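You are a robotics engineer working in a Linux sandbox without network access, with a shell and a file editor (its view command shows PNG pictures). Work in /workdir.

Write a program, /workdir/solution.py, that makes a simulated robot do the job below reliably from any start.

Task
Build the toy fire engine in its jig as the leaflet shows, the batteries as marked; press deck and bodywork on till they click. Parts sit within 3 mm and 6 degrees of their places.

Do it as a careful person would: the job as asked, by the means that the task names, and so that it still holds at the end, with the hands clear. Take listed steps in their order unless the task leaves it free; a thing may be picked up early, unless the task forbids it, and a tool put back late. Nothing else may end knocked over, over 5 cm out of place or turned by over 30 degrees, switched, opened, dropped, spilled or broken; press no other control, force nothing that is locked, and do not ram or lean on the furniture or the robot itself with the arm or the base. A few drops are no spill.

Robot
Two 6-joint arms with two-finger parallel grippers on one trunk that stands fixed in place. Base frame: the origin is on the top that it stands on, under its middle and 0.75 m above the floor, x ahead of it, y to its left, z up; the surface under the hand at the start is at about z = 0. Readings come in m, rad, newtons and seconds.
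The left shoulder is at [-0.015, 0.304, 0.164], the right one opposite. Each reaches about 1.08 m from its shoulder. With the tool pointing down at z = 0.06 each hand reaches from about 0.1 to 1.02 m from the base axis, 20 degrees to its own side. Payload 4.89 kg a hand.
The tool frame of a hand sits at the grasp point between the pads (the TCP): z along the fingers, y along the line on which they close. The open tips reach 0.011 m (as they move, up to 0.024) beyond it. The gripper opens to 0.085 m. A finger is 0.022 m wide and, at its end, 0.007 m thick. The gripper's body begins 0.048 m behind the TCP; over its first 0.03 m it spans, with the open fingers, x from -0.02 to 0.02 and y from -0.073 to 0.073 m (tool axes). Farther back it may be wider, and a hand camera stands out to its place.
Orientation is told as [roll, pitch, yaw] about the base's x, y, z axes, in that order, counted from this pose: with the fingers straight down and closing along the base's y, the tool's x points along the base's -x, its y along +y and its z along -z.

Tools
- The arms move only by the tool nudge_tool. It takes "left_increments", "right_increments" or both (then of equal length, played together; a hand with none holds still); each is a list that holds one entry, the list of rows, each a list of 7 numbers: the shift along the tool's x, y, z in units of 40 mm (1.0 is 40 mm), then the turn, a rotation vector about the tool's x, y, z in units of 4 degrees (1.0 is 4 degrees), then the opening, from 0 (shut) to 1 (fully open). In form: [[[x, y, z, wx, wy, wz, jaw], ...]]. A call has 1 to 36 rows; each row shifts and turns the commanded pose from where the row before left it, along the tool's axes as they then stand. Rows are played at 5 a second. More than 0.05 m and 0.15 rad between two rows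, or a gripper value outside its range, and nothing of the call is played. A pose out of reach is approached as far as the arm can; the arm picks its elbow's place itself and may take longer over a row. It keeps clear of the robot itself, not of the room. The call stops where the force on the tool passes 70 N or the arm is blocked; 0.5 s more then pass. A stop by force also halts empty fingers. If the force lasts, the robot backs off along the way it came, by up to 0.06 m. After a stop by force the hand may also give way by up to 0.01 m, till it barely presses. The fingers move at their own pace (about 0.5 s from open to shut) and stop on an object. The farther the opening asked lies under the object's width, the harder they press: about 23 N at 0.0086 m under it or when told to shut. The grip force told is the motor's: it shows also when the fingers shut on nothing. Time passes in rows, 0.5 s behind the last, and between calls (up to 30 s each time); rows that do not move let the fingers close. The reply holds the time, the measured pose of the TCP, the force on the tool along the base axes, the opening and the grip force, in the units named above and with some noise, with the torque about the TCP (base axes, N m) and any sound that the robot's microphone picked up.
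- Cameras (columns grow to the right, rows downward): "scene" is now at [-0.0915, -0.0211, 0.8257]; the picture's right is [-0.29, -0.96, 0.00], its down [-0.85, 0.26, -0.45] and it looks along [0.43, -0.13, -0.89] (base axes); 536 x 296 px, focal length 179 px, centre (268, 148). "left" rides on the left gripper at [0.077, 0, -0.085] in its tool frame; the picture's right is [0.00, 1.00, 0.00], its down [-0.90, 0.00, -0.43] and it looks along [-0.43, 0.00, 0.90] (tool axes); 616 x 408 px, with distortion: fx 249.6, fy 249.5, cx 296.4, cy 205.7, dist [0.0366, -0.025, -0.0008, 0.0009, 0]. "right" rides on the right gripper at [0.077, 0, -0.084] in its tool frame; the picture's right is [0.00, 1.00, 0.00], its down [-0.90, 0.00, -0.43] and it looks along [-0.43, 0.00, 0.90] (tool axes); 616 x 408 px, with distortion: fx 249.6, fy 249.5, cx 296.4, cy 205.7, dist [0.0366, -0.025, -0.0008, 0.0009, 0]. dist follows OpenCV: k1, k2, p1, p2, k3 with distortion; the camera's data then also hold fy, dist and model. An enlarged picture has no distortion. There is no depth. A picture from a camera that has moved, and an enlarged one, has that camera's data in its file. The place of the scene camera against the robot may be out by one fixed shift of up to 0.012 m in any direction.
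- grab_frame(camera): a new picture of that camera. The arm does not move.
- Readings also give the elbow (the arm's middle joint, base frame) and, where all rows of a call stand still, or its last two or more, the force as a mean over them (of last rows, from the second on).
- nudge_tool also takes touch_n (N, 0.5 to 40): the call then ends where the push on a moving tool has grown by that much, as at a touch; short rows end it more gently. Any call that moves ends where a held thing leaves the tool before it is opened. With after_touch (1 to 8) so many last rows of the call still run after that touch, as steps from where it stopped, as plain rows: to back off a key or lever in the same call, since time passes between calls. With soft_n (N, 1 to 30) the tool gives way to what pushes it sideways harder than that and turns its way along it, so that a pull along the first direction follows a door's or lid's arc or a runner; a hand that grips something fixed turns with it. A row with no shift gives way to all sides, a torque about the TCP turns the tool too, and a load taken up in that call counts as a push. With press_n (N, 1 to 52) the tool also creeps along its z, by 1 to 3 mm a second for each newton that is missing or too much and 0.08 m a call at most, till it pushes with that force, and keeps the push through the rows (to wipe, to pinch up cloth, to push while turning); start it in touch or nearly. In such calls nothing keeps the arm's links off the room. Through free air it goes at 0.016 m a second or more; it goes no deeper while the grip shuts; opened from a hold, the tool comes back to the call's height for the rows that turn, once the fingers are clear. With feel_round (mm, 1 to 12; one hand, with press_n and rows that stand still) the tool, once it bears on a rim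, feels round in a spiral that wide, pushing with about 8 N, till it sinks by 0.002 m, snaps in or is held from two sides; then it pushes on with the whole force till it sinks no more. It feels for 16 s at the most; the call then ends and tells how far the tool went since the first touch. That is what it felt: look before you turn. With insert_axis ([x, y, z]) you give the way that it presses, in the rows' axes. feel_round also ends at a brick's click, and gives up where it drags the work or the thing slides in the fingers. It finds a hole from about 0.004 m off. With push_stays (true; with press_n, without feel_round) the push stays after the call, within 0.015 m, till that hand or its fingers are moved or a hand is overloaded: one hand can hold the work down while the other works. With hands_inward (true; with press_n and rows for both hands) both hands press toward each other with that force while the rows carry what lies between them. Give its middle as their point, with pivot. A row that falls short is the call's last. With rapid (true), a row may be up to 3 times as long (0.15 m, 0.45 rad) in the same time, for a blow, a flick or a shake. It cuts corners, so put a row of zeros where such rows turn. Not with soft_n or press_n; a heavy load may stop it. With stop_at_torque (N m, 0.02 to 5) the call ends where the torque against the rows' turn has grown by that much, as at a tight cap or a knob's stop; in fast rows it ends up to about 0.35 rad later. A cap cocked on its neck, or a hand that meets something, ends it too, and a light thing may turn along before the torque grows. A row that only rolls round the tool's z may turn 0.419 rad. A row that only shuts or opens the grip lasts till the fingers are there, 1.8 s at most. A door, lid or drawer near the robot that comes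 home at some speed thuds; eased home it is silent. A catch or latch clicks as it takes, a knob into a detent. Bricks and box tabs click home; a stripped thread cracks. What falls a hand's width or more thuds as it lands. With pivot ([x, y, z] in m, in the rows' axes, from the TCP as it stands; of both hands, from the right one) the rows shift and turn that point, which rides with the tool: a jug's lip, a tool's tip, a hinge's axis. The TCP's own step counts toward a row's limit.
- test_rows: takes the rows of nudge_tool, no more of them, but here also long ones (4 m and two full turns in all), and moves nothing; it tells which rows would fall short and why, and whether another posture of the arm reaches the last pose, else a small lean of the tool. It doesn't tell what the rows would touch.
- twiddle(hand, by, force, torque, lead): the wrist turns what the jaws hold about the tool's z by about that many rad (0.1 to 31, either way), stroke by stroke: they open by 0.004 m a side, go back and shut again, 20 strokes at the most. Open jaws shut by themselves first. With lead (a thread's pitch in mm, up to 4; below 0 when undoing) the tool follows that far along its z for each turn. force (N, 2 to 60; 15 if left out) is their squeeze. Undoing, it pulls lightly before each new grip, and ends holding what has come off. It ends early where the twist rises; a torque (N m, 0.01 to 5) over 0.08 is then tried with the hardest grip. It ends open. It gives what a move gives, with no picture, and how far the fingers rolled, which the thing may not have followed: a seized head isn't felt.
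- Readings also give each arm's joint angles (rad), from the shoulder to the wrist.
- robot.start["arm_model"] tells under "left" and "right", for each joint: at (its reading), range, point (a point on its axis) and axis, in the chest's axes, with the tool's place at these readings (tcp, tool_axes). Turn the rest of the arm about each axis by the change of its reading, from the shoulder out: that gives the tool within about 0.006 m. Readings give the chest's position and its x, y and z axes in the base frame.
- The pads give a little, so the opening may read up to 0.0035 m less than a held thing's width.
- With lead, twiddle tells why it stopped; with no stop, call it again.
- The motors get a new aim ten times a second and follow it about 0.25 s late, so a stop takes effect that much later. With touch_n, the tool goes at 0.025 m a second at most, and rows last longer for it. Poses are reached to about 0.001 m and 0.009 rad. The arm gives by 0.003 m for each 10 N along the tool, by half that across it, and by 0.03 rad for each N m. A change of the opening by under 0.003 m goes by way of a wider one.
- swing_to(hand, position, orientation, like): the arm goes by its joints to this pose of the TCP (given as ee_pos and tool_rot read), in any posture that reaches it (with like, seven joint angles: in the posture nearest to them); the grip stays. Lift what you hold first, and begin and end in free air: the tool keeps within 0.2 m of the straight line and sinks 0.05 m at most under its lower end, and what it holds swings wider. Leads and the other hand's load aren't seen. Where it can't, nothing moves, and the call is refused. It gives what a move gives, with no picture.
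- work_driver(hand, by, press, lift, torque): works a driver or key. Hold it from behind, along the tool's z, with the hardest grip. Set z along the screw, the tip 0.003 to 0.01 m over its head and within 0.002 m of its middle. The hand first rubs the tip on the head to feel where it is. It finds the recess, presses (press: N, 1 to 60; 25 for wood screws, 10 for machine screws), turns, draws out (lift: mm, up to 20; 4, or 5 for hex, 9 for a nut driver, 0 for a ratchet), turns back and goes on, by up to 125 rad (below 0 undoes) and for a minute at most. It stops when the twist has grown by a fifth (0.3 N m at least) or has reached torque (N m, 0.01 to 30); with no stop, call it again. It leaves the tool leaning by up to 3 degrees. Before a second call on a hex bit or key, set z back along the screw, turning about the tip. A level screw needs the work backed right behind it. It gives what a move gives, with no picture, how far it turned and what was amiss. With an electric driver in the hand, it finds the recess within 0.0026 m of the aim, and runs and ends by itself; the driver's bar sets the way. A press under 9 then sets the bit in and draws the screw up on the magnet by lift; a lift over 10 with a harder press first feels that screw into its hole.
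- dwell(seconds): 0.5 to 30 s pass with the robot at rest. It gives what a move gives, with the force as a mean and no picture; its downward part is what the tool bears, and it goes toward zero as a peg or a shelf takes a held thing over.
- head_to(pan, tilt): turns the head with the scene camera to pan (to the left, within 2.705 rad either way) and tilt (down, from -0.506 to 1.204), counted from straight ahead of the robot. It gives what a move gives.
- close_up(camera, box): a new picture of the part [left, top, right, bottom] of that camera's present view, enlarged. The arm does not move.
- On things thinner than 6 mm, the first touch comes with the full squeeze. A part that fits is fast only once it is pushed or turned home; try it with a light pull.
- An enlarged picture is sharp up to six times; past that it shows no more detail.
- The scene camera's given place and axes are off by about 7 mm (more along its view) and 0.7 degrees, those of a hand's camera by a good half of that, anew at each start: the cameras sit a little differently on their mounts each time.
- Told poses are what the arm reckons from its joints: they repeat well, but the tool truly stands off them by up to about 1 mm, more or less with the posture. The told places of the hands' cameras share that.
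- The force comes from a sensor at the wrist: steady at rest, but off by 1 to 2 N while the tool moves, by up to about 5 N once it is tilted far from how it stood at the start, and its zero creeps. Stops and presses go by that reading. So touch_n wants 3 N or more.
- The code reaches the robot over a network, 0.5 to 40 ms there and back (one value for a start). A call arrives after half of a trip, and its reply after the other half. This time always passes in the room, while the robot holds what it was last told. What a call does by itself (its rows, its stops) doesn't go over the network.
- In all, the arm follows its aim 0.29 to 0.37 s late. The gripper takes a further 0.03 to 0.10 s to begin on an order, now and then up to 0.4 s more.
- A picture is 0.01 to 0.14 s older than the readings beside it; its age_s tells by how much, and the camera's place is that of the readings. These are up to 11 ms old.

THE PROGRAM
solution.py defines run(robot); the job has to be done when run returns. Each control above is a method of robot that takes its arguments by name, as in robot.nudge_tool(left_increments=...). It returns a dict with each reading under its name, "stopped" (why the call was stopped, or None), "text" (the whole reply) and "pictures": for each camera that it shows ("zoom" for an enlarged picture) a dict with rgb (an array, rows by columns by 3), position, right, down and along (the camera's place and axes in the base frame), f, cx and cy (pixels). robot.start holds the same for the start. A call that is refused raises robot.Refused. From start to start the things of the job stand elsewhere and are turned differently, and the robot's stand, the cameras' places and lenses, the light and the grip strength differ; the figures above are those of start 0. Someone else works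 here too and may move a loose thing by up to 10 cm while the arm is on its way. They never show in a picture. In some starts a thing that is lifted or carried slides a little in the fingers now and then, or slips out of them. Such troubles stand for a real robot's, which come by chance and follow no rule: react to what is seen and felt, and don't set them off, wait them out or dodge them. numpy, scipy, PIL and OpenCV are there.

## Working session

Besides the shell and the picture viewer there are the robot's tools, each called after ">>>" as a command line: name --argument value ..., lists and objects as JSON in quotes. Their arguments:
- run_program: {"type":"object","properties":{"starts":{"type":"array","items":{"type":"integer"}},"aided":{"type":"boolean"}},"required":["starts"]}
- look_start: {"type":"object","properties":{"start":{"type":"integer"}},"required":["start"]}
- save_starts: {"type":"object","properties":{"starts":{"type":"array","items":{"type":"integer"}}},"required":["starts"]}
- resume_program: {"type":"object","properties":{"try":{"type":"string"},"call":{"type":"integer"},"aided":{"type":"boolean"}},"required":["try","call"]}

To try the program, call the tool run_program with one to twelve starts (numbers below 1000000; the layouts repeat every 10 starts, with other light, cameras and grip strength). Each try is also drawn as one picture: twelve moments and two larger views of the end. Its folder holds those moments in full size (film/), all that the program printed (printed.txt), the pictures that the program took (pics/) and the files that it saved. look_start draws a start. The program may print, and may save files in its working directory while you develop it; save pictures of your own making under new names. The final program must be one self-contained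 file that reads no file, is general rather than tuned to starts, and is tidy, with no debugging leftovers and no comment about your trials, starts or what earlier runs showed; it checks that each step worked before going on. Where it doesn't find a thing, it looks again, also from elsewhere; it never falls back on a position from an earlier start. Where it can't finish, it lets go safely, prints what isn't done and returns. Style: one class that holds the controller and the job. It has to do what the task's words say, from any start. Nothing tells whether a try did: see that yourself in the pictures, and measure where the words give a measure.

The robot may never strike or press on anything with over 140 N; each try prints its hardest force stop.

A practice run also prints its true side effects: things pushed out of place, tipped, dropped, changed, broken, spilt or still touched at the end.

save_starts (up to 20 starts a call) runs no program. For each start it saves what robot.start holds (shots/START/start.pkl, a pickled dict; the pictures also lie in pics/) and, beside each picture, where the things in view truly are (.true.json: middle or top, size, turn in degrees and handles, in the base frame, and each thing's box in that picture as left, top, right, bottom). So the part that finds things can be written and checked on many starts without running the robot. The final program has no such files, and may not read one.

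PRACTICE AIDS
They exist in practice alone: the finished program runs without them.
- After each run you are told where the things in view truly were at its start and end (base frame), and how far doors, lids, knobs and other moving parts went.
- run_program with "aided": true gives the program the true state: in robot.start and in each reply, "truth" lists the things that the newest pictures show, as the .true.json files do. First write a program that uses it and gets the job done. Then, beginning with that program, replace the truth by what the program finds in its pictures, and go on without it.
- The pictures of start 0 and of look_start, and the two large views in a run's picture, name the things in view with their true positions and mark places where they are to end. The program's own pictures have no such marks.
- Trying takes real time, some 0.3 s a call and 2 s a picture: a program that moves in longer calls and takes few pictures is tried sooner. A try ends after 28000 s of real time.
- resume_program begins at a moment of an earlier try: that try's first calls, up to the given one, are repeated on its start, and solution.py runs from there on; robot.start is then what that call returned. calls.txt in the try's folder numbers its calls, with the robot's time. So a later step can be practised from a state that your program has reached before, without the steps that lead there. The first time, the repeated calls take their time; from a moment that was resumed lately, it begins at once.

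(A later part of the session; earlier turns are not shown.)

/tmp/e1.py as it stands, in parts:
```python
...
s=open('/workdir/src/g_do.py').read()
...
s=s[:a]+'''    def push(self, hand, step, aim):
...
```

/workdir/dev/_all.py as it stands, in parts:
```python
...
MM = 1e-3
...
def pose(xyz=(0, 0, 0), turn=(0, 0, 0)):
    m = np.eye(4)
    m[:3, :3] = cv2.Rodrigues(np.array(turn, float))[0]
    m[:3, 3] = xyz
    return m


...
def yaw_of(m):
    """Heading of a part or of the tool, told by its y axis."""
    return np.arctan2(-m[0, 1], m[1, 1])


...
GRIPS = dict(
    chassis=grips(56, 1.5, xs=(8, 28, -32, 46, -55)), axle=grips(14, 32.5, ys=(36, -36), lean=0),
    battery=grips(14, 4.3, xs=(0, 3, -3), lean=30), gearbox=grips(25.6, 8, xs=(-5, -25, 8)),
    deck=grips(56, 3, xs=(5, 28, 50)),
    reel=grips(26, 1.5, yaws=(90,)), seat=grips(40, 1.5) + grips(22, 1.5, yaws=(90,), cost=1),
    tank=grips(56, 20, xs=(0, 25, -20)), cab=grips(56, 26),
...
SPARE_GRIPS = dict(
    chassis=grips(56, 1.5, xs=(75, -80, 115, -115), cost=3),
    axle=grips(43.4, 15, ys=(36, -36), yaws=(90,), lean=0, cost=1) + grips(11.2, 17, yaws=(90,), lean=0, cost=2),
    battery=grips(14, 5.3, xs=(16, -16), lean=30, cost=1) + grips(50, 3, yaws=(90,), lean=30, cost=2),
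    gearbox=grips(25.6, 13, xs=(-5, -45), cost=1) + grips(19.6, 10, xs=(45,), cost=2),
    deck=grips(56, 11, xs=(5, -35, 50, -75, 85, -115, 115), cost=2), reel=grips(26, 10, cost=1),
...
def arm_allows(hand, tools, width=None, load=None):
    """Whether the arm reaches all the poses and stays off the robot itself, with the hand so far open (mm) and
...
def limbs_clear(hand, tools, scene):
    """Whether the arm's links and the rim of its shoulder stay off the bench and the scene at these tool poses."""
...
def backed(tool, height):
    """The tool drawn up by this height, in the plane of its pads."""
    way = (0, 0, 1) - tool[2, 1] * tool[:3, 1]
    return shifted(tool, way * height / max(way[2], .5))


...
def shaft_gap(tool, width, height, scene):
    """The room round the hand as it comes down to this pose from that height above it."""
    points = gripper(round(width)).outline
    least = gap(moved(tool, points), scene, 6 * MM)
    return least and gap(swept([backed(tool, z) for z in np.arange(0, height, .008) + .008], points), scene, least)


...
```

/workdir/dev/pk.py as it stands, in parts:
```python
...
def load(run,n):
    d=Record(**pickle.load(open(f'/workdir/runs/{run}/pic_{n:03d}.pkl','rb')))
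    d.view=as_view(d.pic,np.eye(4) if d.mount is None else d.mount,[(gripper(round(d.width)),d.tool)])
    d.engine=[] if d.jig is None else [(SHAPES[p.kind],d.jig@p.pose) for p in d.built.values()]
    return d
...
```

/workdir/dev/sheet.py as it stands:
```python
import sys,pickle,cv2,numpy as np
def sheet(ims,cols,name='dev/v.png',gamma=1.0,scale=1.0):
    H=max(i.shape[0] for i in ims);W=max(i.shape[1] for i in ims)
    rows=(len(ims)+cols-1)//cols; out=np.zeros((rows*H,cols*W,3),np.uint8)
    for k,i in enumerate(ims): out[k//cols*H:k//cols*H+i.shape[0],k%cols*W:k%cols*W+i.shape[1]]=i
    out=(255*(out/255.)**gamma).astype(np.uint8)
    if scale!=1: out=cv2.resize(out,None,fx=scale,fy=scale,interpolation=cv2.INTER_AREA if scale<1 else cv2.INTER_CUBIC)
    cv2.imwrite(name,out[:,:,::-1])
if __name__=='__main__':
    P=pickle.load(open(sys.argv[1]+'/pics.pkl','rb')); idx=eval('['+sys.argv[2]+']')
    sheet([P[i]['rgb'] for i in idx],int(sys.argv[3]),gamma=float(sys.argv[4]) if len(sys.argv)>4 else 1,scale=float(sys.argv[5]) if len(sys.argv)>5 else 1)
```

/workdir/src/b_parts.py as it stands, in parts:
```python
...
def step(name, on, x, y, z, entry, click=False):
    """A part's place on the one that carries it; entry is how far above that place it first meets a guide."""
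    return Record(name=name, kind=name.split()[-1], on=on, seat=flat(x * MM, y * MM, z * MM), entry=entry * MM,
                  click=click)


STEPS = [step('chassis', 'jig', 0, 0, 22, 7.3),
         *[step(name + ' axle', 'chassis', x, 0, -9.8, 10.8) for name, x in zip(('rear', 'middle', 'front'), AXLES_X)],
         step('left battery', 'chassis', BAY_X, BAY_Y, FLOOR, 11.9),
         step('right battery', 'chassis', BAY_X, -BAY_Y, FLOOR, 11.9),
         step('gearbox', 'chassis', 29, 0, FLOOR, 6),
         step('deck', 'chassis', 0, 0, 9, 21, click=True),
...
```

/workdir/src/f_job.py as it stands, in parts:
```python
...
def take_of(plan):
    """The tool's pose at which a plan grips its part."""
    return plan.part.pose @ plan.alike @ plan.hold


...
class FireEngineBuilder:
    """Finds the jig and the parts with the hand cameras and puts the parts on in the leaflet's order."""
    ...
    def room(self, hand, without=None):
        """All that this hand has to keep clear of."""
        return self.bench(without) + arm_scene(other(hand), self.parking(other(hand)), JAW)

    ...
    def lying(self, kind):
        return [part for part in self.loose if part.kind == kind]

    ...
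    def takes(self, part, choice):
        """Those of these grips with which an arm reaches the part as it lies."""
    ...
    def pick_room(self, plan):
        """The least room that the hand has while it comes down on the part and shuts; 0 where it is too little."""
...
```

View /workdir/dev/v.png

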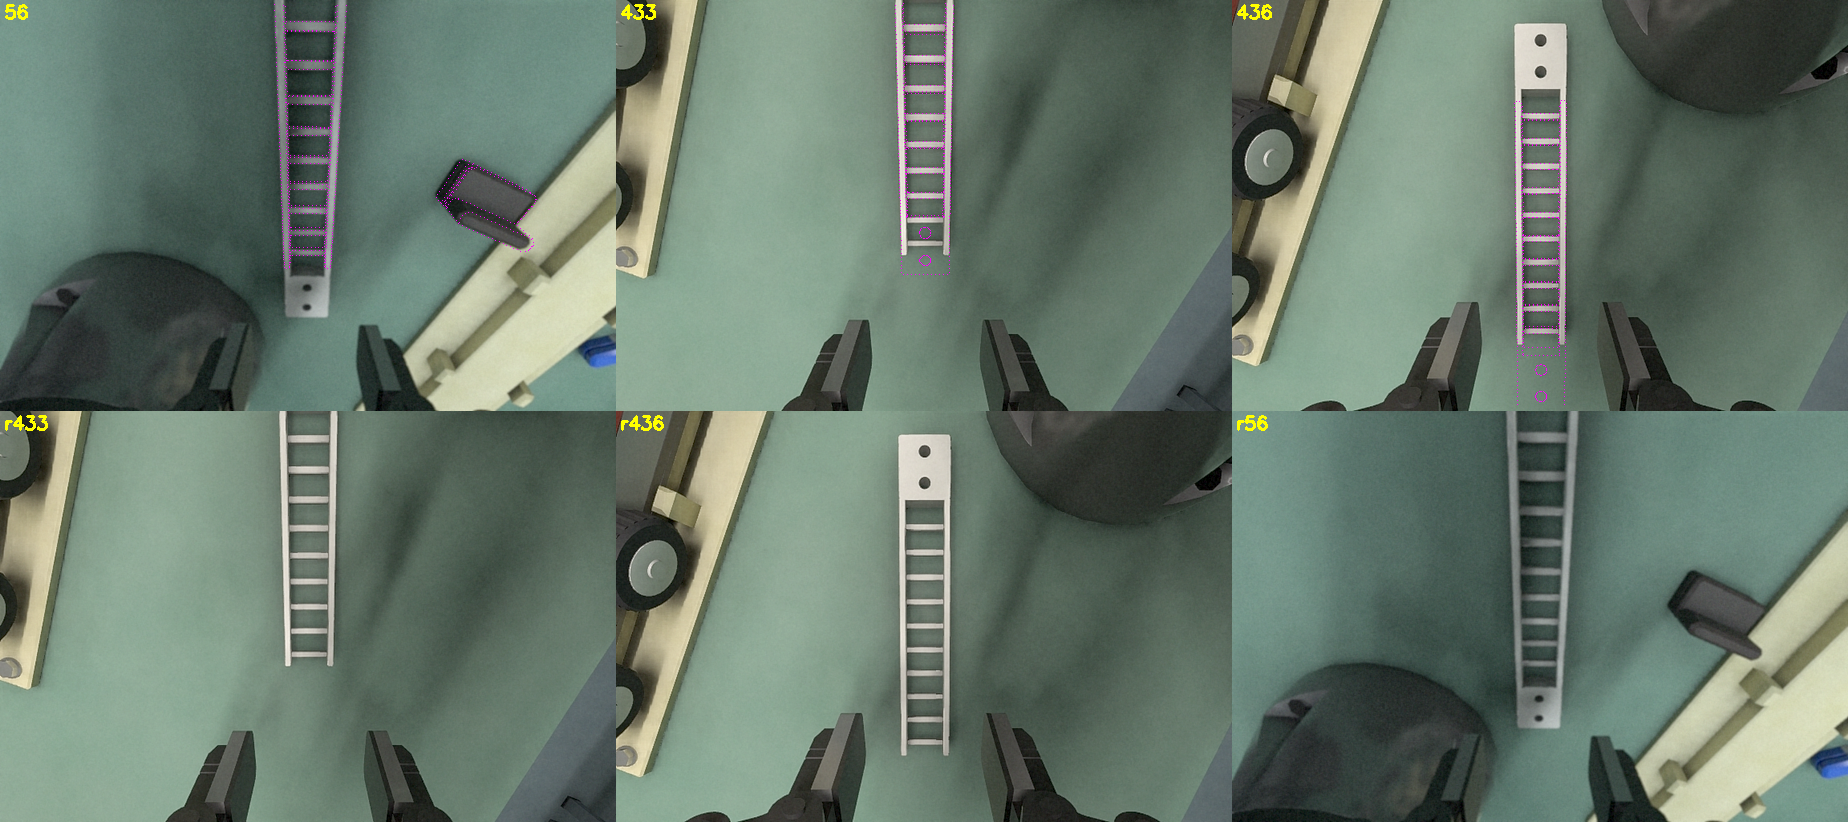

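```bash
cd /workdir && cat src/d_find.py
```

```text
# ---------------------------------------------------------------- finding things on the mat

# Tones against the mat's own: lit, in shade and in glare.
PALETTE = dict(
    mat=[(.15, 0, 0), (-.4, .01, 0), (-.8, .03, .01)],
    dark=[(-1.6, .22, .06), (-1.3, .34, .08), (-.8, .34, .08), (-.35, .34, .09)],
    pale=[(.2, .3, .09), (.65, .33, .07)],
    cream=[(.55, .37, -.06), (.1, .38, -.1)],
    brown=[(-.25, .7, -.15), (-.8, .7, -.12)],
    red=[(-.4, 1.9, .04), (.15, 1.1, .05), (-1, 1.5, .05)],
    orange=[(.1, 1.15, -.4), (-.35, 1.05, -.35), (.35, .85, -.2), (.5, .68, -.1)],
    yellow=[(.2, .55, -.52), (-.3, .5, -.5), (.5, .45, -.3)],
    green=[(-.45, -.9, -.1), (-.2, -.45, -.05), (-.9, -.5, -.05)],
    blue=[(-.4, -.45, .6), (0, -.15, .45), (-.9, -.1, .5), (.2, .05, .3)])

# For each kind, large ones first: the hues that it shows, the colour of its shape that shows them, and into how
# many headings a full turn is split when telling its front from its back.
LOOKS = dict(jig=('cream pale', CREAM, 2), tank=('red', RED, 2), deck=('pale', GREY, 2),
             chassis=('dark pale', DARK, 2), ladder=('pale', WHITE, 2), cab=('red', RED, 8),
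             gearbox=('dark', GLOSS, 2), axle=('dark', BLACK, 1), battery=('green', GREEN, 2),
             turntable=('yellow', YELLOW, 12), reel=('orange', ORANGE, 1), lightbar=('blue', BLUE, 3),
             seat=('dark', CLOTH, 10))

# The colours that may show as one hue.
TWINS = dict(dark=(DARK, BLACK, GLOSS, CLOTH), pale=(GREY, WHITE, STEEL, HOSE, CREAM, DARK, GLOSS))
REST = 5 * MM       # how high the batteries lie on their rests

CELL, BENCH_CORNER, BENCH_CELLS = 3 * MM, np.array([-.12, -1.35]), (290, 900)
BENCH = BENCH_CORNER + CELL * np.moveaxis(np.indices(BENCH_CELLS), 0, -1)


def silhouette(view, scene, colours=None):
    """1 where a scene of (shape, pose) shows in the picture, or shows these colours, and a little round it."""
    mask = np.zeros(view.size[::-1], np.uint8)
    solids = [(moved(place, np.concatenate([solid.corners, solid.edges.mean(1)])), solid.colour)
              for body, place in scene for solid in body.solids]
    for points, colour in sorted(solids, key=lambda solid: solid[0][:, 2].max()):
        points = points[moved(inv(view.camera), points)[:, 2] > .02]
        if len(points) > 2:
            cv2.fillConvexPoly(mask, cv2.convexHull(np.round(project(view, points)).astype(np.int32)),
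                               int(colours is None or colour in colours))
    return cv2.dilate(mask, np.ones((5, 5)))


def hue_shares(view):
    """For each hue of the palette, a picture of how far each pixel has it; all zero where no mat is in sight."""
    t = view.tone
    greenish = t[(t[..., 1] < -.2) & (t[..., 1] > -.6) & (t[..., 2] < 0)]
    if len(greenish) < .03 * t[..., 0].size:
        return {hue: np.zeros_like(t[..., 0]) for hue in PALETTE}
    t = t - np.median(greenish, 0)
    miss = {hue: np.min([(((t - shade) * (.35, 1, 1.6)).astype(np.float32) ** 2).sum(-1) for shade in shades], 0)
            for hue, shades in PALETTE.items()}
    least = np.min(list(miss.values()), 0)
    near = {hue: np.exp((least - value) / .015) for hue, value in miss.items()}
    seen = (1 - silhouette(view, view.hidden_by)) / sum(near.values())
    return {hue: share * seen for hue, share in near.items()}


def masked(view, scene):
    """The view without the hues of a scene of (shape, pose)."""
    rest = 1 - silhouette(view, scene)
    return Record(**dict(vars(view), shares={hue: share * rest for hue, share in view.shares.items()}))


def from_above(view, picture, height=0.):
    """A picture laid onto the bench's grid, true to scale for what lies at this height."""
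    cells = np.array([(0, CELL, BENCH_CORNER[0]), (CELL, 0, BENCH_CORNER[1]), (0, 0, height), (0, 0, 1)])
    lens = np.array([(view.f, 0, view.centre[0]), (0, view.f, view.centre[1]), (0, 0, 1)])
    return cv2.warpPerspective(picture.astype(np.float32), lens @ inv(view.camera)[:3] @ cells, BENCH_CELLS[::-1],
                               flags=cv2.INTER_LINEAR | cv2.WARP_INVERSE_MAP)


def footprint(scene):
    """The cells of the bench that a scene of (shape, pose) covers."""
    mask = np.zeros(BENCH_CELLS, np.uint8)
    for body, place in scene:
        for solid in body.solids:
            cells = (moved(place, solid.corners)[:, :2] - BENCH_CORNER)[:, ::-1] / CELL
            cv2.fillConvexPoly(mask, cv2.convexHull(np.round(cells).astype(np.int32)), 1)
    return mask > 0


def stencil(kind, place):
    """The kind's coloured outline from above, and a rim round it, on the bench's grid."""
    corners = [moved(place, solid.corners)[:, 1::-1] for solid in SHAPES[kind].solids
               if solid.colour == LOOKS[kind][1]]
    half = int(np.abs(np.concatenate(corners)).max() / CELL) + 6
    fine = np.zeros((4 * (2 * half + 1),) * 2, np.uint8)
    for points in corners:
        cv2.fillConvexPoly(fine, cv2.convexHull(np.round(4 * (points / CELL + half) + 1.5).astype(np.int32)), 1)
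    rim = cv2.dilate(fine, cv2.getStructuringElement(cv2.MORPH_ELLIPSE, (25, 25))) - fine
    masks = [cv2.resize(m.astype(np.float32), (2 * half + 1,) * 2, interpolation=cv2.INTER_AREA) for m in (fine, rim)]
    return [mask / mask.sum() for mask in masks]


def candidates(view, kind, known, zone, most=4):
    """(score, pose) within the zone where the hues suggest such a thing as it was laid out, the known ones aside."""
    body, hues, lie = SHAPES[kind], LOOKS[kind][0].split(), flat(z=REST * (kind == 'battery'))
    height = min(.7 * moved(lie, body.corners)[:, 2].max(), 7 * MM if kind == 'jig' else 1)
    new = 1 - silhouette(view, known)
    own = from_above(view, new * sum(view.shares[hue] for hue in hues), height)
    foreign = from_above(view, new * sum(share for hue, share in view.shares.items()
                                         if hue not in ('mat', 'cream', *hues)), height)
    left, top, width, depth = cv2.boundingRect(((own > .5) & zone).astype(np.uint8))
    if not width:
        return []
    crop = np.s_[max(top - 9, 0):top + depth + 9, max(left - 9, 0):left + width + 9]
    length = (body.high - body.low).max()
    count = int(np.clip(length / (7 * MM), 8, 36))
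    yaws = np.arange(count * (2 if kind == 'battery' else 1)) * PI / count
    scores = []
    for yaw in yaws:
        inside, rim = stencil(kind, flat(yaw=yaw) @ lie)
        scores.append(cv2.filter2D(own[crop], -1, inside, borderType=cv2.BORDER_CONSTANT)
                      - cv2.filter2D(.8 * own[crop] + .4 * foreign[crop], -1, rim, borderType=cv2.BORDER_CONSTANT))
    best, heading, points, found = np.max(scores, 0) * zone[crop], yaws[np.argmax(scores, 0)], BENCH[crop], []
    while len(found) < most and best.max() > .2:
        at = np.unravel_index(best.argmax(), best.shape)
        found.append((float(best[at]), flat(*points[at], 0, heading[at]) @ lie))
        best[norm(points - points[at], axis=-1) < .45 * length] = 0
    return found


def best_of(found):
    """The best of several (pose, quality)."""
    return max(found, key=lambda entry: entry[1])


def rungs_off(kind, place):
    """The poses that look nearly the same as this one."""
    return [place @ flat(x * MM) for x in (-26, -13, 13, 26) if kind == 'ladder']


def recognise(view, kind, place, others=(), shift=12 * MM, all_ways=True):
    """The pose near place at which a thing at rest fits the picture best, and how well (0 to 1)."""
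    body, ways = SHAPES[kind], LOOKS[kind][2]
    turn = 0 if kind == 'reel' else min(PI / ways if ways > 2 else 1, .012 / (body.high - body.low).max() + .03)
    sway = .05 if kind == 'axle' else 0

    def refined(start, shift):
        upright = inv(start) @ flat(*start[:3, 3], yaw_of(start))
        start = search(view, body, start, (shift, shift, 0, 0, 0, turn * bool(shift)), others, upright)
        return fit([view], body, start, (5 * MM, 5 * MM, (2 if sway else .4) * MM, sway, 0, turn), others, upright)

    found = [refined(flat(*place[:3, 3], 2 * PI * way / ways) @ shifted(place, -place[:3, 3]), shift)
             for way in range(ways if all_ways else 1)]
    return best_of(found + [refined(start, 0) for near, _ in found for start in rungs_off(kind, near)])


def relief(scene):
    """For each cell of the bench, how high a scene of (shape, pose) stands there."""
    heights = np.zeros(BENCH_CELLS, np.float32)
    solids = [moved(place, solid.corners) for body, place in scene for solid in body.solids]
    for points in sorted(solids, key=lambda points: points[:, 2].max()):
        cells = (points[:, :2] - BENCH_CORNER)[:, ::-1] / CELL
        cv2.fillConvexPoly(heights, cv2.convexHull(np.round(cells).astype(np.int32)), points[:, 2].max())
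    return cv2.erode(heights, np.ones((3, 3)))


def sampled(picture, at):
    return cv2.remap(picture, at.astype(np.float32), None, cv2.INTER_LINEAR)


def locate(views, kind, known, zone, swarm=500):
    """(score, pose) for each way up: where a part that has fallen onto the bench or onto the known things would
    best account for the hues that these do not."""
    body, (hues, colour, _) = SHAPES[kind], LOOKS[kind]
    seen = [sum(view.shares.values()).astype(np.float32) for view in views]
    votes = [sum(view.shares[hue] * (2 - silhouette(view, known, TWINS.get(hue, (colour,))))
                 for hue in hues.split()).astype(np.float32) - whole for view, whole in zip(views, seen)]
    rng, heights, middle = np.random.default_rng(0), relief(known), middle_of(body, flat())
    coloured = along_edges(np.concatenate([s.edges for s in body.solids if s.colour == colour]), 2 * MM)
    points = np.concatenate([rng.choice(coloured, 120), rng.choice(body.outline, 60)]) - middle

    def rest(points, xy):
        """The points let down onto the relief, and how high their origin then lies."""
        points = points + np.pad(xy, ((0, 0), (0, 1)))[:, None]
        z = (sampled(heights, (points[..., :2] - BENCH_CORNER)[..., ::-1] / CELL) - points[..., 2]).max(1)
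        return points + z[:, None, None] * (0, 0, 1), z

    def agreement(points):
        at = [project(view, points) for view in views]
        return sum(map(sampled, votes, at)) / np.maximum(sum(map(sampled, seen, at)), 2)

    above = np.dstack([BENCH, heights + (body.high - body.low).min() / 2])
    odds = np.clip(cv2.blur(agreement(above), (3, 3)), 0, 1)[zone] ** 6 + 1e-12
    size, found = norm(body.high - body.low), []
    for way in WAYS_UP:
        xy = rng.choice(BENCH[zone], swarm, p=odds / odds.sum())
        turns = Rotation.from_euler('z', rng.uniform(0, 2 * PI, (swarm, 1))) * Rotation.from_matrix(way[:3, :3])
        for noise in np.geomspace(1, .08, 14):
            placed, z = rest(points @ turns.as_matrix().transpose(0, 2, 1), xy)
            score = agreement(placed[:, :120]).mean(1) - z
            best = np.argsort(-score)[:swarm // 10]
            result = score[best[0]], pose((*xy[best[0]], z[best[0]]), turns[best[0]].as_rotvec()) @ pose(-middle)
            steps = rng.normal(size=(swarm, 5)) * noise * rng.random((swarm, 1))
            steps[:len(best)] = 0
            xy = xy[np.tile(best, 10)] + steps[:, :2] * size / 6
            turns = Rotation.from_rotvec(steps[:, 2:] * (.25, .25, .4)) * turns[np.tile(best, 10)]
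        found.append(result)
    return found


def settle(views, kind, place, others, pixels):
    """The pose near place at which a part fits the pictures best, free to lie at any tilt; and how well."""
    body = SHAPES[kind]
    turn = min(.015 / norm(body.high - body.low), .3)
    return fit(views, body, place, (6 * MM, 6 * MM, 6 * MM, .15, turn, turn), others, pose(middle_of(body, flat())),
               pixels)


def best_fit(views, kind, guesses, others):
    """The best fit to the pictures, and its quality, among these poses and the same ones turned round."""
    body, ways = SHAPES[kind], LOOKS[kind][2]
    starts = [pose(middle) @ flat(yaw=2 * PI * way / ways) @ pose(-middle) @ place for place in guesses
              for middle in [middle_of(body, place)] for way in range(ways)]
    rough = sorted((settle(views, kind, start, others, (3, 1.5)) for start in starts), key=lambda found: -found[1])
    starts = [start for place, _ in rough[:4] for start in (place, *rungs_off(kind, place))]
    return best_of(settle(views, kind, start, others, (1, .5, .25)) for start in starts)


def fixtures(views, known, zone):
    """What stands on the bench besides the known things, as one shape; and the cells that are free of it."""
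    vacant, brown, cream, filled = np.zeros((4, *BENCH_CELLS), bool)
    for view in views:
        mine = silhouette(view, known)
        vacant |= from_above(view, np.maximum(view.shares['mat'], mine)) > .5
        brown |= from_above(view, view.shares['brown']) > .5
        cream |= from_above(view, view.shares['cream']) > .5
        filled |= from_above(view, sum(view.shares.values()) * (1 - mine)) > .5
    solids, x, y = [], BENCH[:, 0, 0] / MM, BENCH[0, :, 1] / MM
    behind = np.zeros(BENCH_CELLS, bool)
    for column in range(0, BENCH_CELLS[1], 6):
        strip = np.s_[column:column + 6]
        blocked = np.convolve(vacant[:, strip].mean(1) < .7, np.ones(15))[14:] > 14
        row = np.argmax((blocked & (x > 500)) | (x > 690))
        behind[row - 2:, strip] = True
        lean = 0 if brown[row:row + 8, strip].mean() > .3 else 60
        solids.append(block(x[row], 800, y[column], y[column] + 18, 0, 270 if lean else 160, (lean, 0, 0, 0),
                            269 if lean else 0))
    things = cv2.morphologyEx((filled & ~vacant & ~behind & zone).astype(np.uint8), cv2.MORPH_OPEN, np.ones((4, 4)))
    count, labels = cv2.connectedComponents(things)
    for label in range(1, count):
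        outline = cv2.convexHull(np.float32(BENCH[labels == label] / MM))[:, 0]
        top = 7.8 if cream[labels == label].mean() > .4 else 45
        solids.append(np.array([(*corner, z) for corner in outline for z in (0, top)], float))
    return shape((GREY, solids)), cv2.morphologyEx(vacant.astype(np.uint8), cv2.MORPH_CLOSE, np.ones((4, 4))) > 0
```

```bash
cd /workdir && cat src/c_vision.py; cat dev/pk.py dev/f1.py
```

```text
# ---------------------------------------------------------------- fitting shapes to pictures

def tone(rgb):
    """Brightness and two hues on a log scale, so that steps do not depend on exposure or colour cast."""
    mix = np.array([[.33, 1.4, 0], [.34, -1.4, -.7], [.33, 0, .7]], np.float32)
    return np.log(np.asarray(rgb, np.float32) + 16) @ mix


def as_view(picture, mount=np.eye(4), hidden_by=()):
    """A picture without distortion and its camera's pose; mount corrects the pose that the robot tells."""
    rgb, f = np.asarray(picture['rgb']), picture['f']
    centre = np.array([picture['cx'], picture['cy']]) - .5
    if picture.get('dist') is not None:
        lens, pinhole = (np.array([[f, 0, centre[0]], [0, fy, centre[1]], [0, 0, 1]])
                         for fy in (picture.get('fy', f), f))
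        maps = cv2.initUndistortRectifyMap(lens, np.array(picture['dist']), None, pinhole, rgb.shape[1::-1],
                                           cv2.CV_32FC1)
        rgb = cv2.remap(rgb, *maps, cv2.INTER_LINEAR, borderMode=cv2.BORDER_REPLICATE)
    u, _, v = np.linalg.svd(np.array([picture['right'], picture['down'], picture['along']]).T)
    told = pose(picture['position'])
    told[:3, :3] = u @ v
    return Record(rgb=rgb, tone=cv2.GaussianBlur(tone(rgb), (0, 0), .7), f=f, centre=centre, told=told,
                  size=np.array(rgb.shape[1::-1]), camera=told @ mount, hidden_by=list(hidden_by))


def coarser(view, place, pixel):
    """The view shrunk till a pixel spans so many mm at place; never enlarged."""
    scale = norm(place[:3, 3] - view.camera[:3, 3]) / view.f / (pixel * MM)
    if scale > .9:
        return view
    small = cv2.resize(view.rgb, None, fx=scale, fy=scale, interpolation=cv2.INTER_AREA)
    return Record(**dict(vars(view), rgb=small, tone=cv2.GaussianBlur(tone(small), (0, 0), .6), f=view.f * scale,
                         centre=(view.centre + .5) * scale - .5, size=np.array(small.shape[1::-1])))


def project(view, points):
    seen = moved(inv(view.camera), points)
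    return view.f * seen[..., :2] / np.maximum(seen[..., 2:], 1e-3) + view.centre


def in_frame(view, pixels, border=3):
    return ((pixels >= border) & (pixels <= view.size - 1 - border)).all(-1)


def cast(view, scene, pixels):
    """Depth and expected colour at these pixels, in a scene of (shape, pose) on the mat."""
    rays = np.column_stack([(pixels - view.centre) / view.f, np.ones(len(pixels))])
    depth = np.full(len(rays), np.inf)
    colour = np.tile(np.array(MAT, float), (len(rays), 1))
    for body, place in scene:
        local = inv(place) @ view.camera
        way = rays @ local[:3, :3].T
        for solid in body.solids:
            seen = (solid.corners - local[:3, 3]) @ local[:3, :3]
            seen = seen[:, :2] / np.maximum(seen[:, 2:], 1e-3)
            near = np.flatnonzero(((rays[:, :2] >= seen.min(0)) & (rays[:, :2] <= seen.max(0))).all(1))
            if not len(near):
                continue
            normals = solid.planes[:, :3]
            slope = way[near] @ normals.T + 1e-12
            t = -(normals @ local[:3, 3] + solid.planes[:, 3]) / slope
            entry = np.where(slope < 0, t, -1)
            face, entry = entry.argmax(1), entry.max(1)
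            hit = (entry > 0) & (entry < np.where(slope > 0, t, np.inf).min(1)) & (entry < depth[near])
            depth[near[hit]] = entry[hit]
            shade = .55 + .45 * np.clip(normals[face[hit]] @ place[2, :3], -.3, 1)
            colour[near[hit]] = np.outer(shade, solid.colour)
    return depth, colour


def visible_edges(view, body, place, others=(), spacing=4.):
    """Points on the edges that the camera should see, each with its direction and its expected colour step."""
    a, b = body.edges.transpose(1, 0, 2)
    facing = np.einsum('ekj,ej->ek', body.flanks, moved(inv(place), view.camera[:3, 3]) - a) > 0
    sharp = body.flanks.prod(1).sum(1) < .92
    a, b = body.edges[(facing[:, 0] != facing[:, 1]) | (sharp & facing.all(1))].transpose(1, 0, 2)
    span = project(view, moved(place, b)) - project(view, moved(place, a))
    length = norm(span, axis=1) + 1e-9
    count = np.clip(np.round(length / spacing), 1, 300).astype(int)
    of = np.repeat(np.arange(len(a)), count)
    along = (np.arange(len(of)) - (np.cumsum(count) - count)[of] + .5) / count[of]
    points = a[of] + (b - a)[of] * along[:, None]
    pixels = project(view, moved(place, points))
    depth = moved(inv(view.camera) @ place, points)[:, 2]
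    inside = (depth > .03) & in_frame(view, pixels)
    of, points, pixels, depth = of[inside], points[inside], pixels[inside], depth[inside]
    across = (span / length[:, None])[of] @ QUARTER
    nearest, colour = cast(view, [(body, place), *others],
                           np.concatenate([pixels + k * across for k in (-.8, 0, .8)]))
    nearest = np.minimum(nearest.reshape(3, -1)[1], cast(view, view.hidden_by, pixels)[0])
    colour = tone(colour).reshape(3, -1, 3)
    step = colour[2] - colour[0]
    contrast = norm(step, axis=1)
    weight = np.minimum(1, length / count / spacing)[of] * np.minimum(1, contrast / .5)
    keep = (nearest > depth - .3 * MM) & (contrast > .15)
    ways = np.array([(1, 1, 1), (-.8, .8, .8)])[:1 + (body.solids[0].colour == GLOSS), None]
    return Record(points=points[keep], across=across[keep], weight=weight[keep],
                  steps=ways * step[keep] / contrast[keep, None])


def edge_profiles(view, edges, place, reach):
    """How strongly the picture steps as expected, at each whole pixel from -reach to reach across the edges."""
    line = (project(view, moved(place, edges.points))[:, None]
            + np.arange(-reach - 1, reach + 2)[:, None] * edges.across[:, None])
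    total = sum(cv2.remap(view.tone, (line + k * edges.across[:, None] @ QUARTER).astype(np.float32), None,
                          cv2.INTER_LINEAR, borderMode=cv2.BORDER_REPLICATE) for k in (-1.5, 0, 1.5))
    return np.einsum('nkc,snc->snk', total[:, 2:] - total[:, :-2], edges.steps).max(0) / 3


def edge_offsets(view, edges, place, reach):
    """For each edge point, how far off (pixels) the matching step lies and how clear it is (0 to 1)."""
    g = edge_profiles(view, edges, place, reach + 1)
    offsets = np.arange(-reach, reach + 1)
    left, mid, right = g[:, :-2], g[:, 1:-1], g[:, 2:]
    clear = np.where((mid >= left) & (mid > right) & (mid > .04), mid / (np.abs(mid) + .15), 0)
    at = np.arange(len(g)), (clear * np.exp(-(offsets / reach) ** 2)).argmax(1)
    fraction = .5 * (left - right)[at] / np.minimum((left - 2 * mid + right)[at], -1e-6)
    return offsets[at[1]] + np.clip(fraction, -1, 1), clear[at]


def edge_slopes(view, edges, place, frame):
    """Pixels that each edge point moves across its edge, for a shift along or a turn about the frame's axes."""
    seen, frame = moved(inv(view.camera) @ place, edges.points), inv(view.camera) @ frame
    g = np.column_stack([edges.across, -(edges.across * seen[:, :2]).sum(1) / seen[:, 2]]) * view.f / seen[:, 2:]
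    return np.hstack([g @ frame[:3, :3], np.cross(seen - frame[:3, 3], g) @ frame[:3, :3]])


def search(view, body, place, spans, others=(), pivot=np.eye(4)):
    """The best pose on a grid round place; spans are its half sizes along and about the pivot's axes."""
    view = coarser(view, place, 1.)
    edges = visible_edges(view, body, place, others)
    if len(edges.weight) < 8:
        return place
    slopes = edge_slopes(view, edges, place, place @ pivot)
    travel = np.abs(slopes).max(0) * spans
    steps = np.array(list(itertools.product(*[span * np.linspace(-1, 1, 2 * min(int(pixels / 1.5), 10) + 1)
                                              if pixels >= 1.5 else [0.] for span, pixels in zip(spans, travel)])))
    reach = int(travel.sum()) + 2
    g = np.maximum(edge_profiles(view, edges, place, reach), 0)
    g = cv2.blur(g / (g + .15), (3, 1)) * edges.weight[:, None]
    score = sum(row[np.round(steps @ slope).astype(int) + reach] for row, slope in zip(g, slopes))
    return place @ pivot @ twist(steps[np.argmax(score)]) @ inv(pivot)


def robust_step(slopes, offsets, weight, reach, spread, so_far):
    """Least squares that ignores stray edges and keeps within the spread of where the fit began."""
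    step, stiff = np.zeros(len(spread)), np.diag(1 / (np.array(spread, float) + 1e-7) ** 2)
    for _ in range(5):
        w = weight / (1 + ((offsets - slopes @ step) / (.6 * reach)) ** 2) ** 2
        step = np.linalg.solve(slopes.T @ (slopes * w[:, None]) + 4 * stiff,
                               slopes.T @ (w * offsets) - 4 * stiff @ so_far)
    return step


def fit(views, body, place, spread, others=(), pivot=np.eye(4), pixels=(1., .5, .25)):
    """The pose refined from coarse to fine, and the share of its edges that the pictures bear out."""
    so_far, shares = np.zeros(6), []
    for pixel in pixels:
        levels = [coarser(view, place, pixel) for view in views]
        levels = [(level, visible_edges(level, body, place, others)) for level in levels]
        levels = [(level, edges) for level, edges in levels if len(edges.weight) >= 8]
        if not levels:
            return place, 0.
        for reach in (3, 2, 2):
            found = [(*edge_offsets(level, edges, place, reach), edge_slopes(level, edges, place, place @ pivot),
                      edges.weight) for level, edges in levels]
            offsets, clear, slopes, weight = map(np.concatenate, zip(*found))
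            step = robust_step(slopes, offsets, weight * clear, reach, spread, so_far)
            so_far += step
            place = place @ pivot @ twist(step) @ inv(pivot)
        shares.append(np.average(clear * np.exp(-(offsets - slopes @ step) ** 2 / 2), weights=weight))
    return place, float(np.mean(shares))


def share_in_sight(view, body, place):
    points = moved(place, body.outline)
    pixels = project(view, points)
    clear = cast(view, view.hidden_by, pixels)[0] > moved(inv(view.camera), points)[:, 2]
    return np.mean(in_frame(view, pixels) & clear)


def solve_mount(seen, jig, doubt):
    """The camera's error on its mount and the jig's pose, from (told camera pose, jig as that camera saw it)."""
    def misfit(x):
        errors = [inv(jig @ flat(*x[6:8], 0, x[8])) @ told @ twist(x[:6]) @ local for told, local in seen]
        return np.concatenate([*[np.append(e[:3, 3] / (.5 * MM), turn_of(e) / (.015, .002, .001)) for e in errors],
                               x[:3] / .005, x[3:6] / .004, x[6:] / doubt])

    x = least_squares(misfit, np.zeros(9), x_scale=.01).x
    return twist(x[:6]), jig @ flat(*x[6:8], 0, x[8])
exec(open('/workdir/dev/env.py').read())
def load(run,n):
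    d=Record(**pickle.load(open(f'/workdir/runs/{run}/pic_{n:03d}.pkl','rb')))
    d.view=as_view(d.pic,np.eye(4) if d.mount is None else d.mount,[(gripper(round(d.width)),d.tool)])
    d.engine=[] if d.jig is None else [(SHAPES[p.kind],d.jig@p.pose) for p in d.built.values()]
    return d
def crop(im,x0,y0,x1,y1,s=2): return cv2.resize(im[y0:y1,x0:x1],None,fx=s,fy=s,interpolation=cv2.INTER_CUBIC)
def fitpic(run,n): return cv2.imread(f'/workdir/runs/{run}/fit_{n:03d}.png')[...,::-1].copy()
exec(open('/workdir/dev/pk.py').read())
def frame(run,n):
    d=load(run,n); now=d.now
    b=FireEngineBuilder(Record(start=now))
    robot=[l for a in SIDE for l in arm_scene(a,b.tool(a),b.width(a))]+[(MAST,flat())]
    v=as_view(d.pic,d.mount,robot); v.shares=hue_shares(v); d.view=v; return d
run=sys.argv[1]; ns=list(map(int,sys.argv[3:])); kind=sys.argv[2]
D=[frame(run,n) for n in ns[:-1]]; views=[d.view for d in D]
d0=load(run,int(sys.argv[-1])); ns=ns[:-1]
known=d0.engine+[(SHAPES[p.kind],p.pose) for p in d0.loose if p.kind!=kind]
zone=(BENCH[...,0]<.52)&(np.abs(BENCH[...,1]-d0.jig[1,3])<.62)
T=[t for d in D for t in d.truth if NAMES.get(t['name'])==kind][0]; print(T)
t0=time.time(); F=locate(views,kind,known,zone); print('%.1fs'%(time.time()-t0))
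ims=[]
for sc,p in F:
    t0=time.time(); p2,q=settle(views,kind,p,known,(3,2,1))
    print(round(sc,2),np.round(middle_of(SHAPES[kind],p)/MM),np.round(p[2,:3],2),round(np.degrees(yaw_of(p))),'->',round(q,2),np.round(middle_of(SHAPES[kind],p2)/MM),np.round(p2[2,:3],2),round(np.degrees(yaw_of(p2))),'%.1fs'%(time.time()-t0))
    if len(ims)<2: ims.append(draw(views[0],SHAPES[kind],p2,scale=1.5,others=known))
sheet(ims,2,name='/workdir/dev/v.png')
```

```bash
cd /workdir && grep -h "calibrate" runs/01[349]*/log.txt | grep True | awk '{print $2,$4,$5,$6,$7,$8,$9}' | sort -u | column -c 200; cat dev/env.py | head -30; cat > /tmp/t1.py <<'EOF'
exec(open('/workdir/dev/pk.py').read())
import glob
for f in sorted(glob.glob('/workdir/runs/019_start111/pic_*.pkl'))[:45]:
    d=pickle.load(open(f,'rb')); print(f[-7:-4],[(np.round(np.array(t['centre'][:2])*1000).tolist(),t['yaw'],t['tilt']) for t in d['truth'] if t['name']=='wheel axle' and t['centre'][0]<.2])
EOF
python /tmp/t1.py | tail -32
```

```text
import sys,pickle,glob,time; sys.path.insert(0,'/workdir/dev')
from sheet import sheet
_src=''.join(open(_f).read() for _f in sorted(glob.glob('/workdir/src/*.py'))); open('/workdir/dev/_all.py','w').write(_src); exec(compile(_src,'/workdir/dev/_all.py','exec'))
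NAMES={'chassis':'chassis','wheel axle':'axle','drive gearbox':'gearbox','penlight battery':'battery','bench seat':'seat','hose reel':'reel','deck':'deck','cab':'cab','light bar':'lightbar','tank body':'tank','turntable':'turntable','ladder':'ladder'}
def true_pose(t):
    k=NAMES[t['name']]; m=flat(t['centre'][0],t['centre'][1],{'battery':.005}.get(k,0),np.radians(t['yaw']))
    return k,(m@flat(-.003) if k=='deck' else m)
def draw(p,S,W,gamma=.7,scale=1,others=(),im=None,col=(255,0,255)):
    if im is None: im=(255*(p.rgb/255.)**gamma).astype(np.uint8); im=cv2.resize(im,None,fx=scale,fy=scale,interpolation=cv2.INTER_CUBIC)
    e=visible_edges(p,S,W,others,3/scale)
    for a in np.round((project(p,moved(W,e.points))+.5)*scale-.5).astype(int): im[a[1],a[0]]=col
    return im
045 [([65.0, -119.0], 117.0, 0), ([164.0, -221.0], -177.0, 0)]
048 [([65.0, -119.0], 117.0, 0), ([164.0, -221.0], -177.0, 0)]
051 [([65.0, -119.0], 117.0, 0), ([164.0, -221.0], -177.0, 0)]
054 [([28.0, -51.0], -61.0, 164), ([99.0, -148.0], -95.0, 37)]
067 [([37.0, -68.0], -61.0, 148), ([99.0, -148.0], -95.0, 37)]
075 [([37.0, -68.0], -61.0, 148), ([99.0, -148.0], -95.0, 37)]
085 [([37.0, -68.0], -61.0, 148), ([99.0, -148.0], -95.0, 37)]
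089 [([37.0, -68.0], -61.0, 148), ([99.0, -148.0], -95.0, 37)]
092 [([37.0, -68.0], -61.0, 148), ([99.0, -148.0], -95.0, 37)]
095 [([37.0, -68.0], -61.0, 148), ([99.0, -148.0], -95.0, 37)]
100 [([37.0, -68.0], -61.0, 148), ([99.0, -148.0], -95.0, 37)]
103 [([37.0, -68.0], -61.0, 148), ([99.0, -148.0], -95.0, 37)]
106 [([37.0, -68.0], -61.0, 148), ([99.0, -148.0], -95.0, 37)]
109 [([37.0, -68.0], -61.0, 148), ([99.0, -148.0], -95.0, 37)]
112 [([37.0, -68.0], -61.0, 148), ([99.0, -148.0], -95.0, 37)]
115 [([37.0, -68.0], -61.0, 148), ([99.0, -148.0], -95.0, 37)]
123 [([37.0, -68.0], -61.0, 148), ([99.0, -148.0], -95.0, 37)]
131 [([37.0, -68.0], -61.0, 148), ([99.0, -148.0], -95.0, 37)]
134 [([37.0, -68.0], -61.0, 148), ([99.0, -148.0], -95.0, 37)]
137 [([37.0, -68.0], -61.0, 148), ([99.0, -148.0], -95.0, 37)]
145 [([37.0, -68.0], -61.0, 148)]
153 [([37.0, -68.0], -61.0, 148)]
156 [([37.0, -68.0], -61.0, 148)]
161 [([37.0, -68.0], -61.0, 148)]
164 [([37.0, -68.0], -61.0, 148)]
167 [([37.0, -68.0], -61.0, 148)]
170 [([37.0, -68.0], -61.0, 148)]
173 [([37.0, -68.0], -61.0, 148)]
176 [([37.0, -68.0], -61.0, 148)]
179 [([37.0, -68.0], -61.0, 148)]
182 [([37.0, -68.0], -61.0, 148)]
185 [([37.0, -68.0], -61.0, 148)]bash: column: command not found
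```

```bash
cd /workdir && export OMP_NUM_THREADS=1 OPENBLAS_NUM_THREADS=1; grep -h "calibrate" runs/01[349]*/log.txt | grep True | awk '{print $4,$5,$6}' | sort -u | tr '\n' ' '; cat >> dev/pk.py <<'EOF'
def builder(run,state,n=None):
    """a builder as it stood at a saved state, with what picture n knew"""
    d=load(run,n) if n else load(run,int(sorted(glob.glob(f'/workdir/runs/{run}/pic_*.pkl'))[0][-7:-4]))
    b=FireEngineBuilder(Record(start=d.now)); vars(b).update(pickle.load(open(f'/workdir/runs/{run}/state_{state:03d}.pkl','rb')))
    if n: b.built,b.loose,b.active=d.built,d.loose,d.hand; b.aim[d.hand]=d.tool
    b.step=[s for s in STEPS if s.name==(d.step if n else b.step.name)][0]
    return b
EOF
cat > /tmp/t2.py <<'EOF'
exec(open('/workdir/dev/pk.py').read())
b=builder('019_start111',156,176)
p=b.lying('axle')[0]; print(p.pose.round(3))
T=b.takes(p,GRIPS['axle']+SPARE_GRIPS['axle']); print(len(T))
for t in T:
    take=take_of(t); tools=[take,backed(take,t.rise)]; room=b.room(t.hand,p)
    print(t.hand,t.width,t.opening,(take[:3,3]/MM).round(),take[:3,2].round(2),round(np.degrees(yaw_of(take))),[arm_allows(t.hand,tools,w) for w in (t.opening,t.width)],limbs_clear(t.hand,tools,room),round(shaft_gap(take,t.opening,t.rise,room)/MM,1),b.pick_room(t))
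EOF
python /tmp/t2.py | awk 'NR<6 || NR%2==0' | head -70
```

```text
[-0.2, 2.0, -2.2] [-0.2, 2.6, -2.3] [-0.3, -3.1, -3.9] [-0.4, -2.6, -3.5] [-0.5, -2.7, -3.4] [-0.6, -0.2, 6.6] [-0.6, -0.4, 6.6] [-0.6, 0.3, 6.0] [-0.7, -1.8, 3.9] [-0.7, -2.0, 2.3] [-0.9, 3.9, -0.9] [-1.1, -2.1, 4.1] [-1.3, -2.1, 4.1] [-1.4, 3.1, 3.8] [-1.5, 2.9, 3.7] [-2.4, -1.2, 2.0] [-3.4, -1.7, 4.3] [-3.4, 3.1, -0.6] [-3.5, 0.1, 1.7] [-3.7, -0.1, 5.0] [-3.8, 2.5, -0.1] [0.1, 5.1, 5.5] [0.3, -2.3, -1.0] [0.3, 1.1, 6.2] [0.4, -0.7, -5.1] [0.4, -1.1, 4.9] [0.4, -1.4, 4.8] [1.1, -0.4, -1.4] [1.2, -3.9, -6.3] [1.2, -4.0, -6.4] [2.4, 1.2, -0.7] [2.4, 1.2, -0.8] [3.3, -2.7, -5.0] [4.7, 0.5, -0.6] [[-0.483 -0.876 -0.005  0.037]
 [ 0.876 -0.483 -0.003 -0.067]
 [ 0.    -0.005  1.    -0.   ]
 [ 0.     0.     0.     1.   ]]
356
left 14 30 [  5. -85.  57.] [ 0.  0. -1.] 119 [False, False] False 0.4 0
left 14 30 [  5. -85.  57.] [ 0.  0. -1.] -61 [False, False] False 0.0 0
left 14 30 [ 68. -50.  57.] [ 0.  0. -1.] 119 [False, False] False 0.0 0
left 14 30 [ 68. -50.  57.] [ 0.  0. -1.] -61 [False, False] False 0.0 0
left 43.4 59.4 [  5. -85.  37.] [ 0.  0. -1.] -151 [False, False] False 0.0 0
left 43.4 59.4 [  5. -85.  37.] [ 0.  0. -1.] 29 [False, False] False 0.0 0
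left 43.4 59.4 [ 69. -50.  37.] [ 0.  0. -1.] -151 [False, False] False 0.0 0
left 43.4 59.4 [ 69. -50.  37.] [ 0.  0. -1.] 29 [False, False] False 0.0 0
left 11.2 27.2 [ 37. -68.  41.] [ 0.  0. -1.] -151 [False, False] False 0.0 0
left 11.2 27.2 [ 37. -68.  41.] [ 0.  0. -1.] 29 [False, False] False 0.0 0
left 14 30 [  1. -77.  55.] [ 0.13 -0.22 -0.97] 119 [False, False] False 0.0 0
left 14 30 [  1. -77.  55.] [ 0.13 -0.22 -0.97] -61 [False, False] False 0.0 0
left 14 30 [ 64. -42.  56.] [ 0.13 -0.22 -0.97] 119 [False, False] False 0.0 0
left 14 30 [ 64. -42.  56.] [ 0.13 -0.22 -0.97] -61 [False, False] False 0.0 0
left 43.4 59.4 [  4. -81.  36.] [ 0.13 -0.22 -0.97] -151 [False, False] False 0.0 0
left 43.4 59.4 [  4. -81.  36.] [ 0.13 -0.22 -0.97] 29 [False, False] False 0.0 0
left 43.4 59.4 [ 67. -47.  37.] [ 0.13 -0.22 -0.97] -151 [False, False] False 0.0 0
left 43.4 59.4 [ 67. -47.  37.] [ 0.13 -0.22 -0.97] 29 [False, False] False 0.0 0
left 11.2 27.2 [ 35. -63.  41.] [ 0.13 -0.22 -0.97] -151 [False, False] False 0.0 0
left 11.2 27.2 [ 35. -63.  41.] [ 0.13 -0.22 -0.97] 29 [False, False] False 0.0 0
left 14 30 [ 10. -93.  55.] [-0.12  0.23 -0.97] 119 [False, False] False 6.0 0
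left 14 30 [ 10. -93.  55.] [-0.12  0.23 -0.97] -61 [False, False] False 0.0 0
left 14 30 [ 73. -58.  56.] [-0.12  0.23 -0.97] 119 [False, False] False 6.0 0
left 14 30 [ 73. -58.  56.] [-0.12  0.23 -0.97] -61 [False, False] False 0.0 0
left 43.4 59.4 [  7. -88.  36.] [-0.12  0.23 -0.97] -151 [False, False] False 0.0 0
left 43.4 59.4 [  7. -88.  36.] [-0.12  0.23 -0.97] 29 [False, False] False 0.0 0
left 43.4 59.4 [ 70. -54.  37.] [-0.12  0.23 -0.97] -151 [False, False] False 0.0 0
left 43.4 59.4 [ 70. -54.  37.] [-0.12  0.23 -0.97] 29 [False, False] False 0.0 0
left 11.2 27.2 [ 39. -72.  41.] [-0.12  0.23 -0.97] -151 [False, False] False 0.0 0
left 11.2 27.2 [ 39. -72.  41.] [-0.12  0.23 -0.97] 29 [False, False] False 0.0 0
left 14 30 [ -3. -70.  52.] [ 0.25 -0.44 -0.87] 119 [False, False] False 0.0 0
left 14 30 [ -3. -70.  52.] [ 0.25 -0.44 -0.87] -61 [False, False] False 0.0 0
left 14 30 [ 60. -35.  52.] [ 0.25 -0.44 -0.87] 119 [False, False] False 0.0 0
left 14 30 [ 60. -35.  52.] [ 0.25 -0.44 -0.87] -61 [False, False] False 0.0 0
left 43.4 59.4 [  2. -78.  35.] [ 0.25 -0.44 -0.87] -151 [False, False] False 0.0 0
left 43.4 59.4 [  2. -78.  35.] [ 0.25 -0.44 -0.87] 29 [False, False] False 0.0 0
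left 43.4 59.4 [ 65. -43.  35.] [ 0.25 -0.44 -0.87] -151 [False, False] False 0.0 0
left 43.4 59.4 [ 65. -43.  35.] [ 0.25 -0.44 -0.87] 29 [False, False] False 0.0 0
left 11.2 27.2 [ 32. -59.  39.] [ 0.25 -0.44 -0.87] -151 [False, False] False 0.0 0
left 11.2 27.2 [ 32. -59.  39.] [ 0.25 -0.44 -0.87] 29 [False, False] False 0.0 0
left 14 30 [  14. -100.   52.] [-0.24  0.44 -0.87] 119 [False, False] True 6.0 0
left 14 30 [  14. -100.   52.] [-0.24  0.44 -0.87] -61 [False, False] True 6.0 0
left 14 30 [ 77. -66.  52.] [-0.24  0.44 -0.87] -61 [False, False] True 6.0 0
left 43.4 59.4 [  9. -92.  35.] [-0.24  0.44 -0.87] -151 [False, False] True 0.0 0
left 43.4 59.4 [  9. -92.  35.] [-0.24  0.44 -0.87] 29 [False, False] True 0.0 0
left 43.4 59.4 [ 72. -57.  35.] [-0.24  0.44 -0.87] -151 [False, False] True 0.9 0
left 43.4 59.4 [ 72. -57.  35.] [-0.24  0.44 -0.87] 29 [False, False] True 0.9 0
left 11.2 27.2 [ 42. -76.  39.] [-0.24  0.44 -0.87] -151 [False, False] True 5.1 0
left 11.2 27.2 [ 42. -76.  39.] [-0.24  0.44 -0.87] 29 [False, False] True 5.1 0
left 14 30 [ 68. -50.  57.] [ 0.  0. -1.] -61 [False, False] False 0.0 0
left 14 30 [ 68. -50.  57.] [ 0.  0. -1.] 119 [False, False] False 0.0 0
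left 14 30 [  5. -85.  57.] [ 0.  0. -1.] -61 [False, False] False 0.0 0
left 14 30 [  5. -85.  57.] [ 0.  0. -1.] 119 [False, False] False 0.4 0
left 43.4 59.4 [ 69. -50.  37.] [ 0.  0. -1.] 29 [False, False] False 0.0 0
left 43.4 59.4 [ 69. -50.  37.] [ 0.  0. -1.] -151 [False, False] False 0.0 0
left 43.4 59.4 [  5. -85.  37.] [ 0.  0. -1.] 29 [False, False] False 0.0 0
left 43.4 59.4 [  5. -85.  37.] [ 0.  0. -1.] -151 [False, False] False 0.0 0
left 11.2 27.2 [ 37. -68.  41.] [ 0.  0. -1.] 29 [False, False] False 0.0 0
left 11.2 27.2 [ 37. -68.  41.] [ 0.  0. -1.] -151 [False, False] False 0.0 0
left 14 30 [ 73. -58.  56.] [-0.12  0.23 -0.97] -61 [False, False] False 0.0 0
left 14 30 [ 73. -58.  56.] [-0.12  0.23 -0.97] 119 [False, False] False 6.0 0
left 14 30 [ 10. -93.  55.] [-0.12  0.23 -0.97] -61 [False, False] False 0.0 0
left 14 30 [ 10. -93.  55.] [-0.12  0.23 -0.97] 119 [False, False] False 6.0 0
left 43.4 59.4 [ 70. -54.  37.] [-0.12  0.23 -0.97] 29 [False, False] False 0.0 0
left 43.4 59.4 [ 70. -54.  37.] [-0.12  0.23 -0.97] -151 [False, False] False 0.0 0
```

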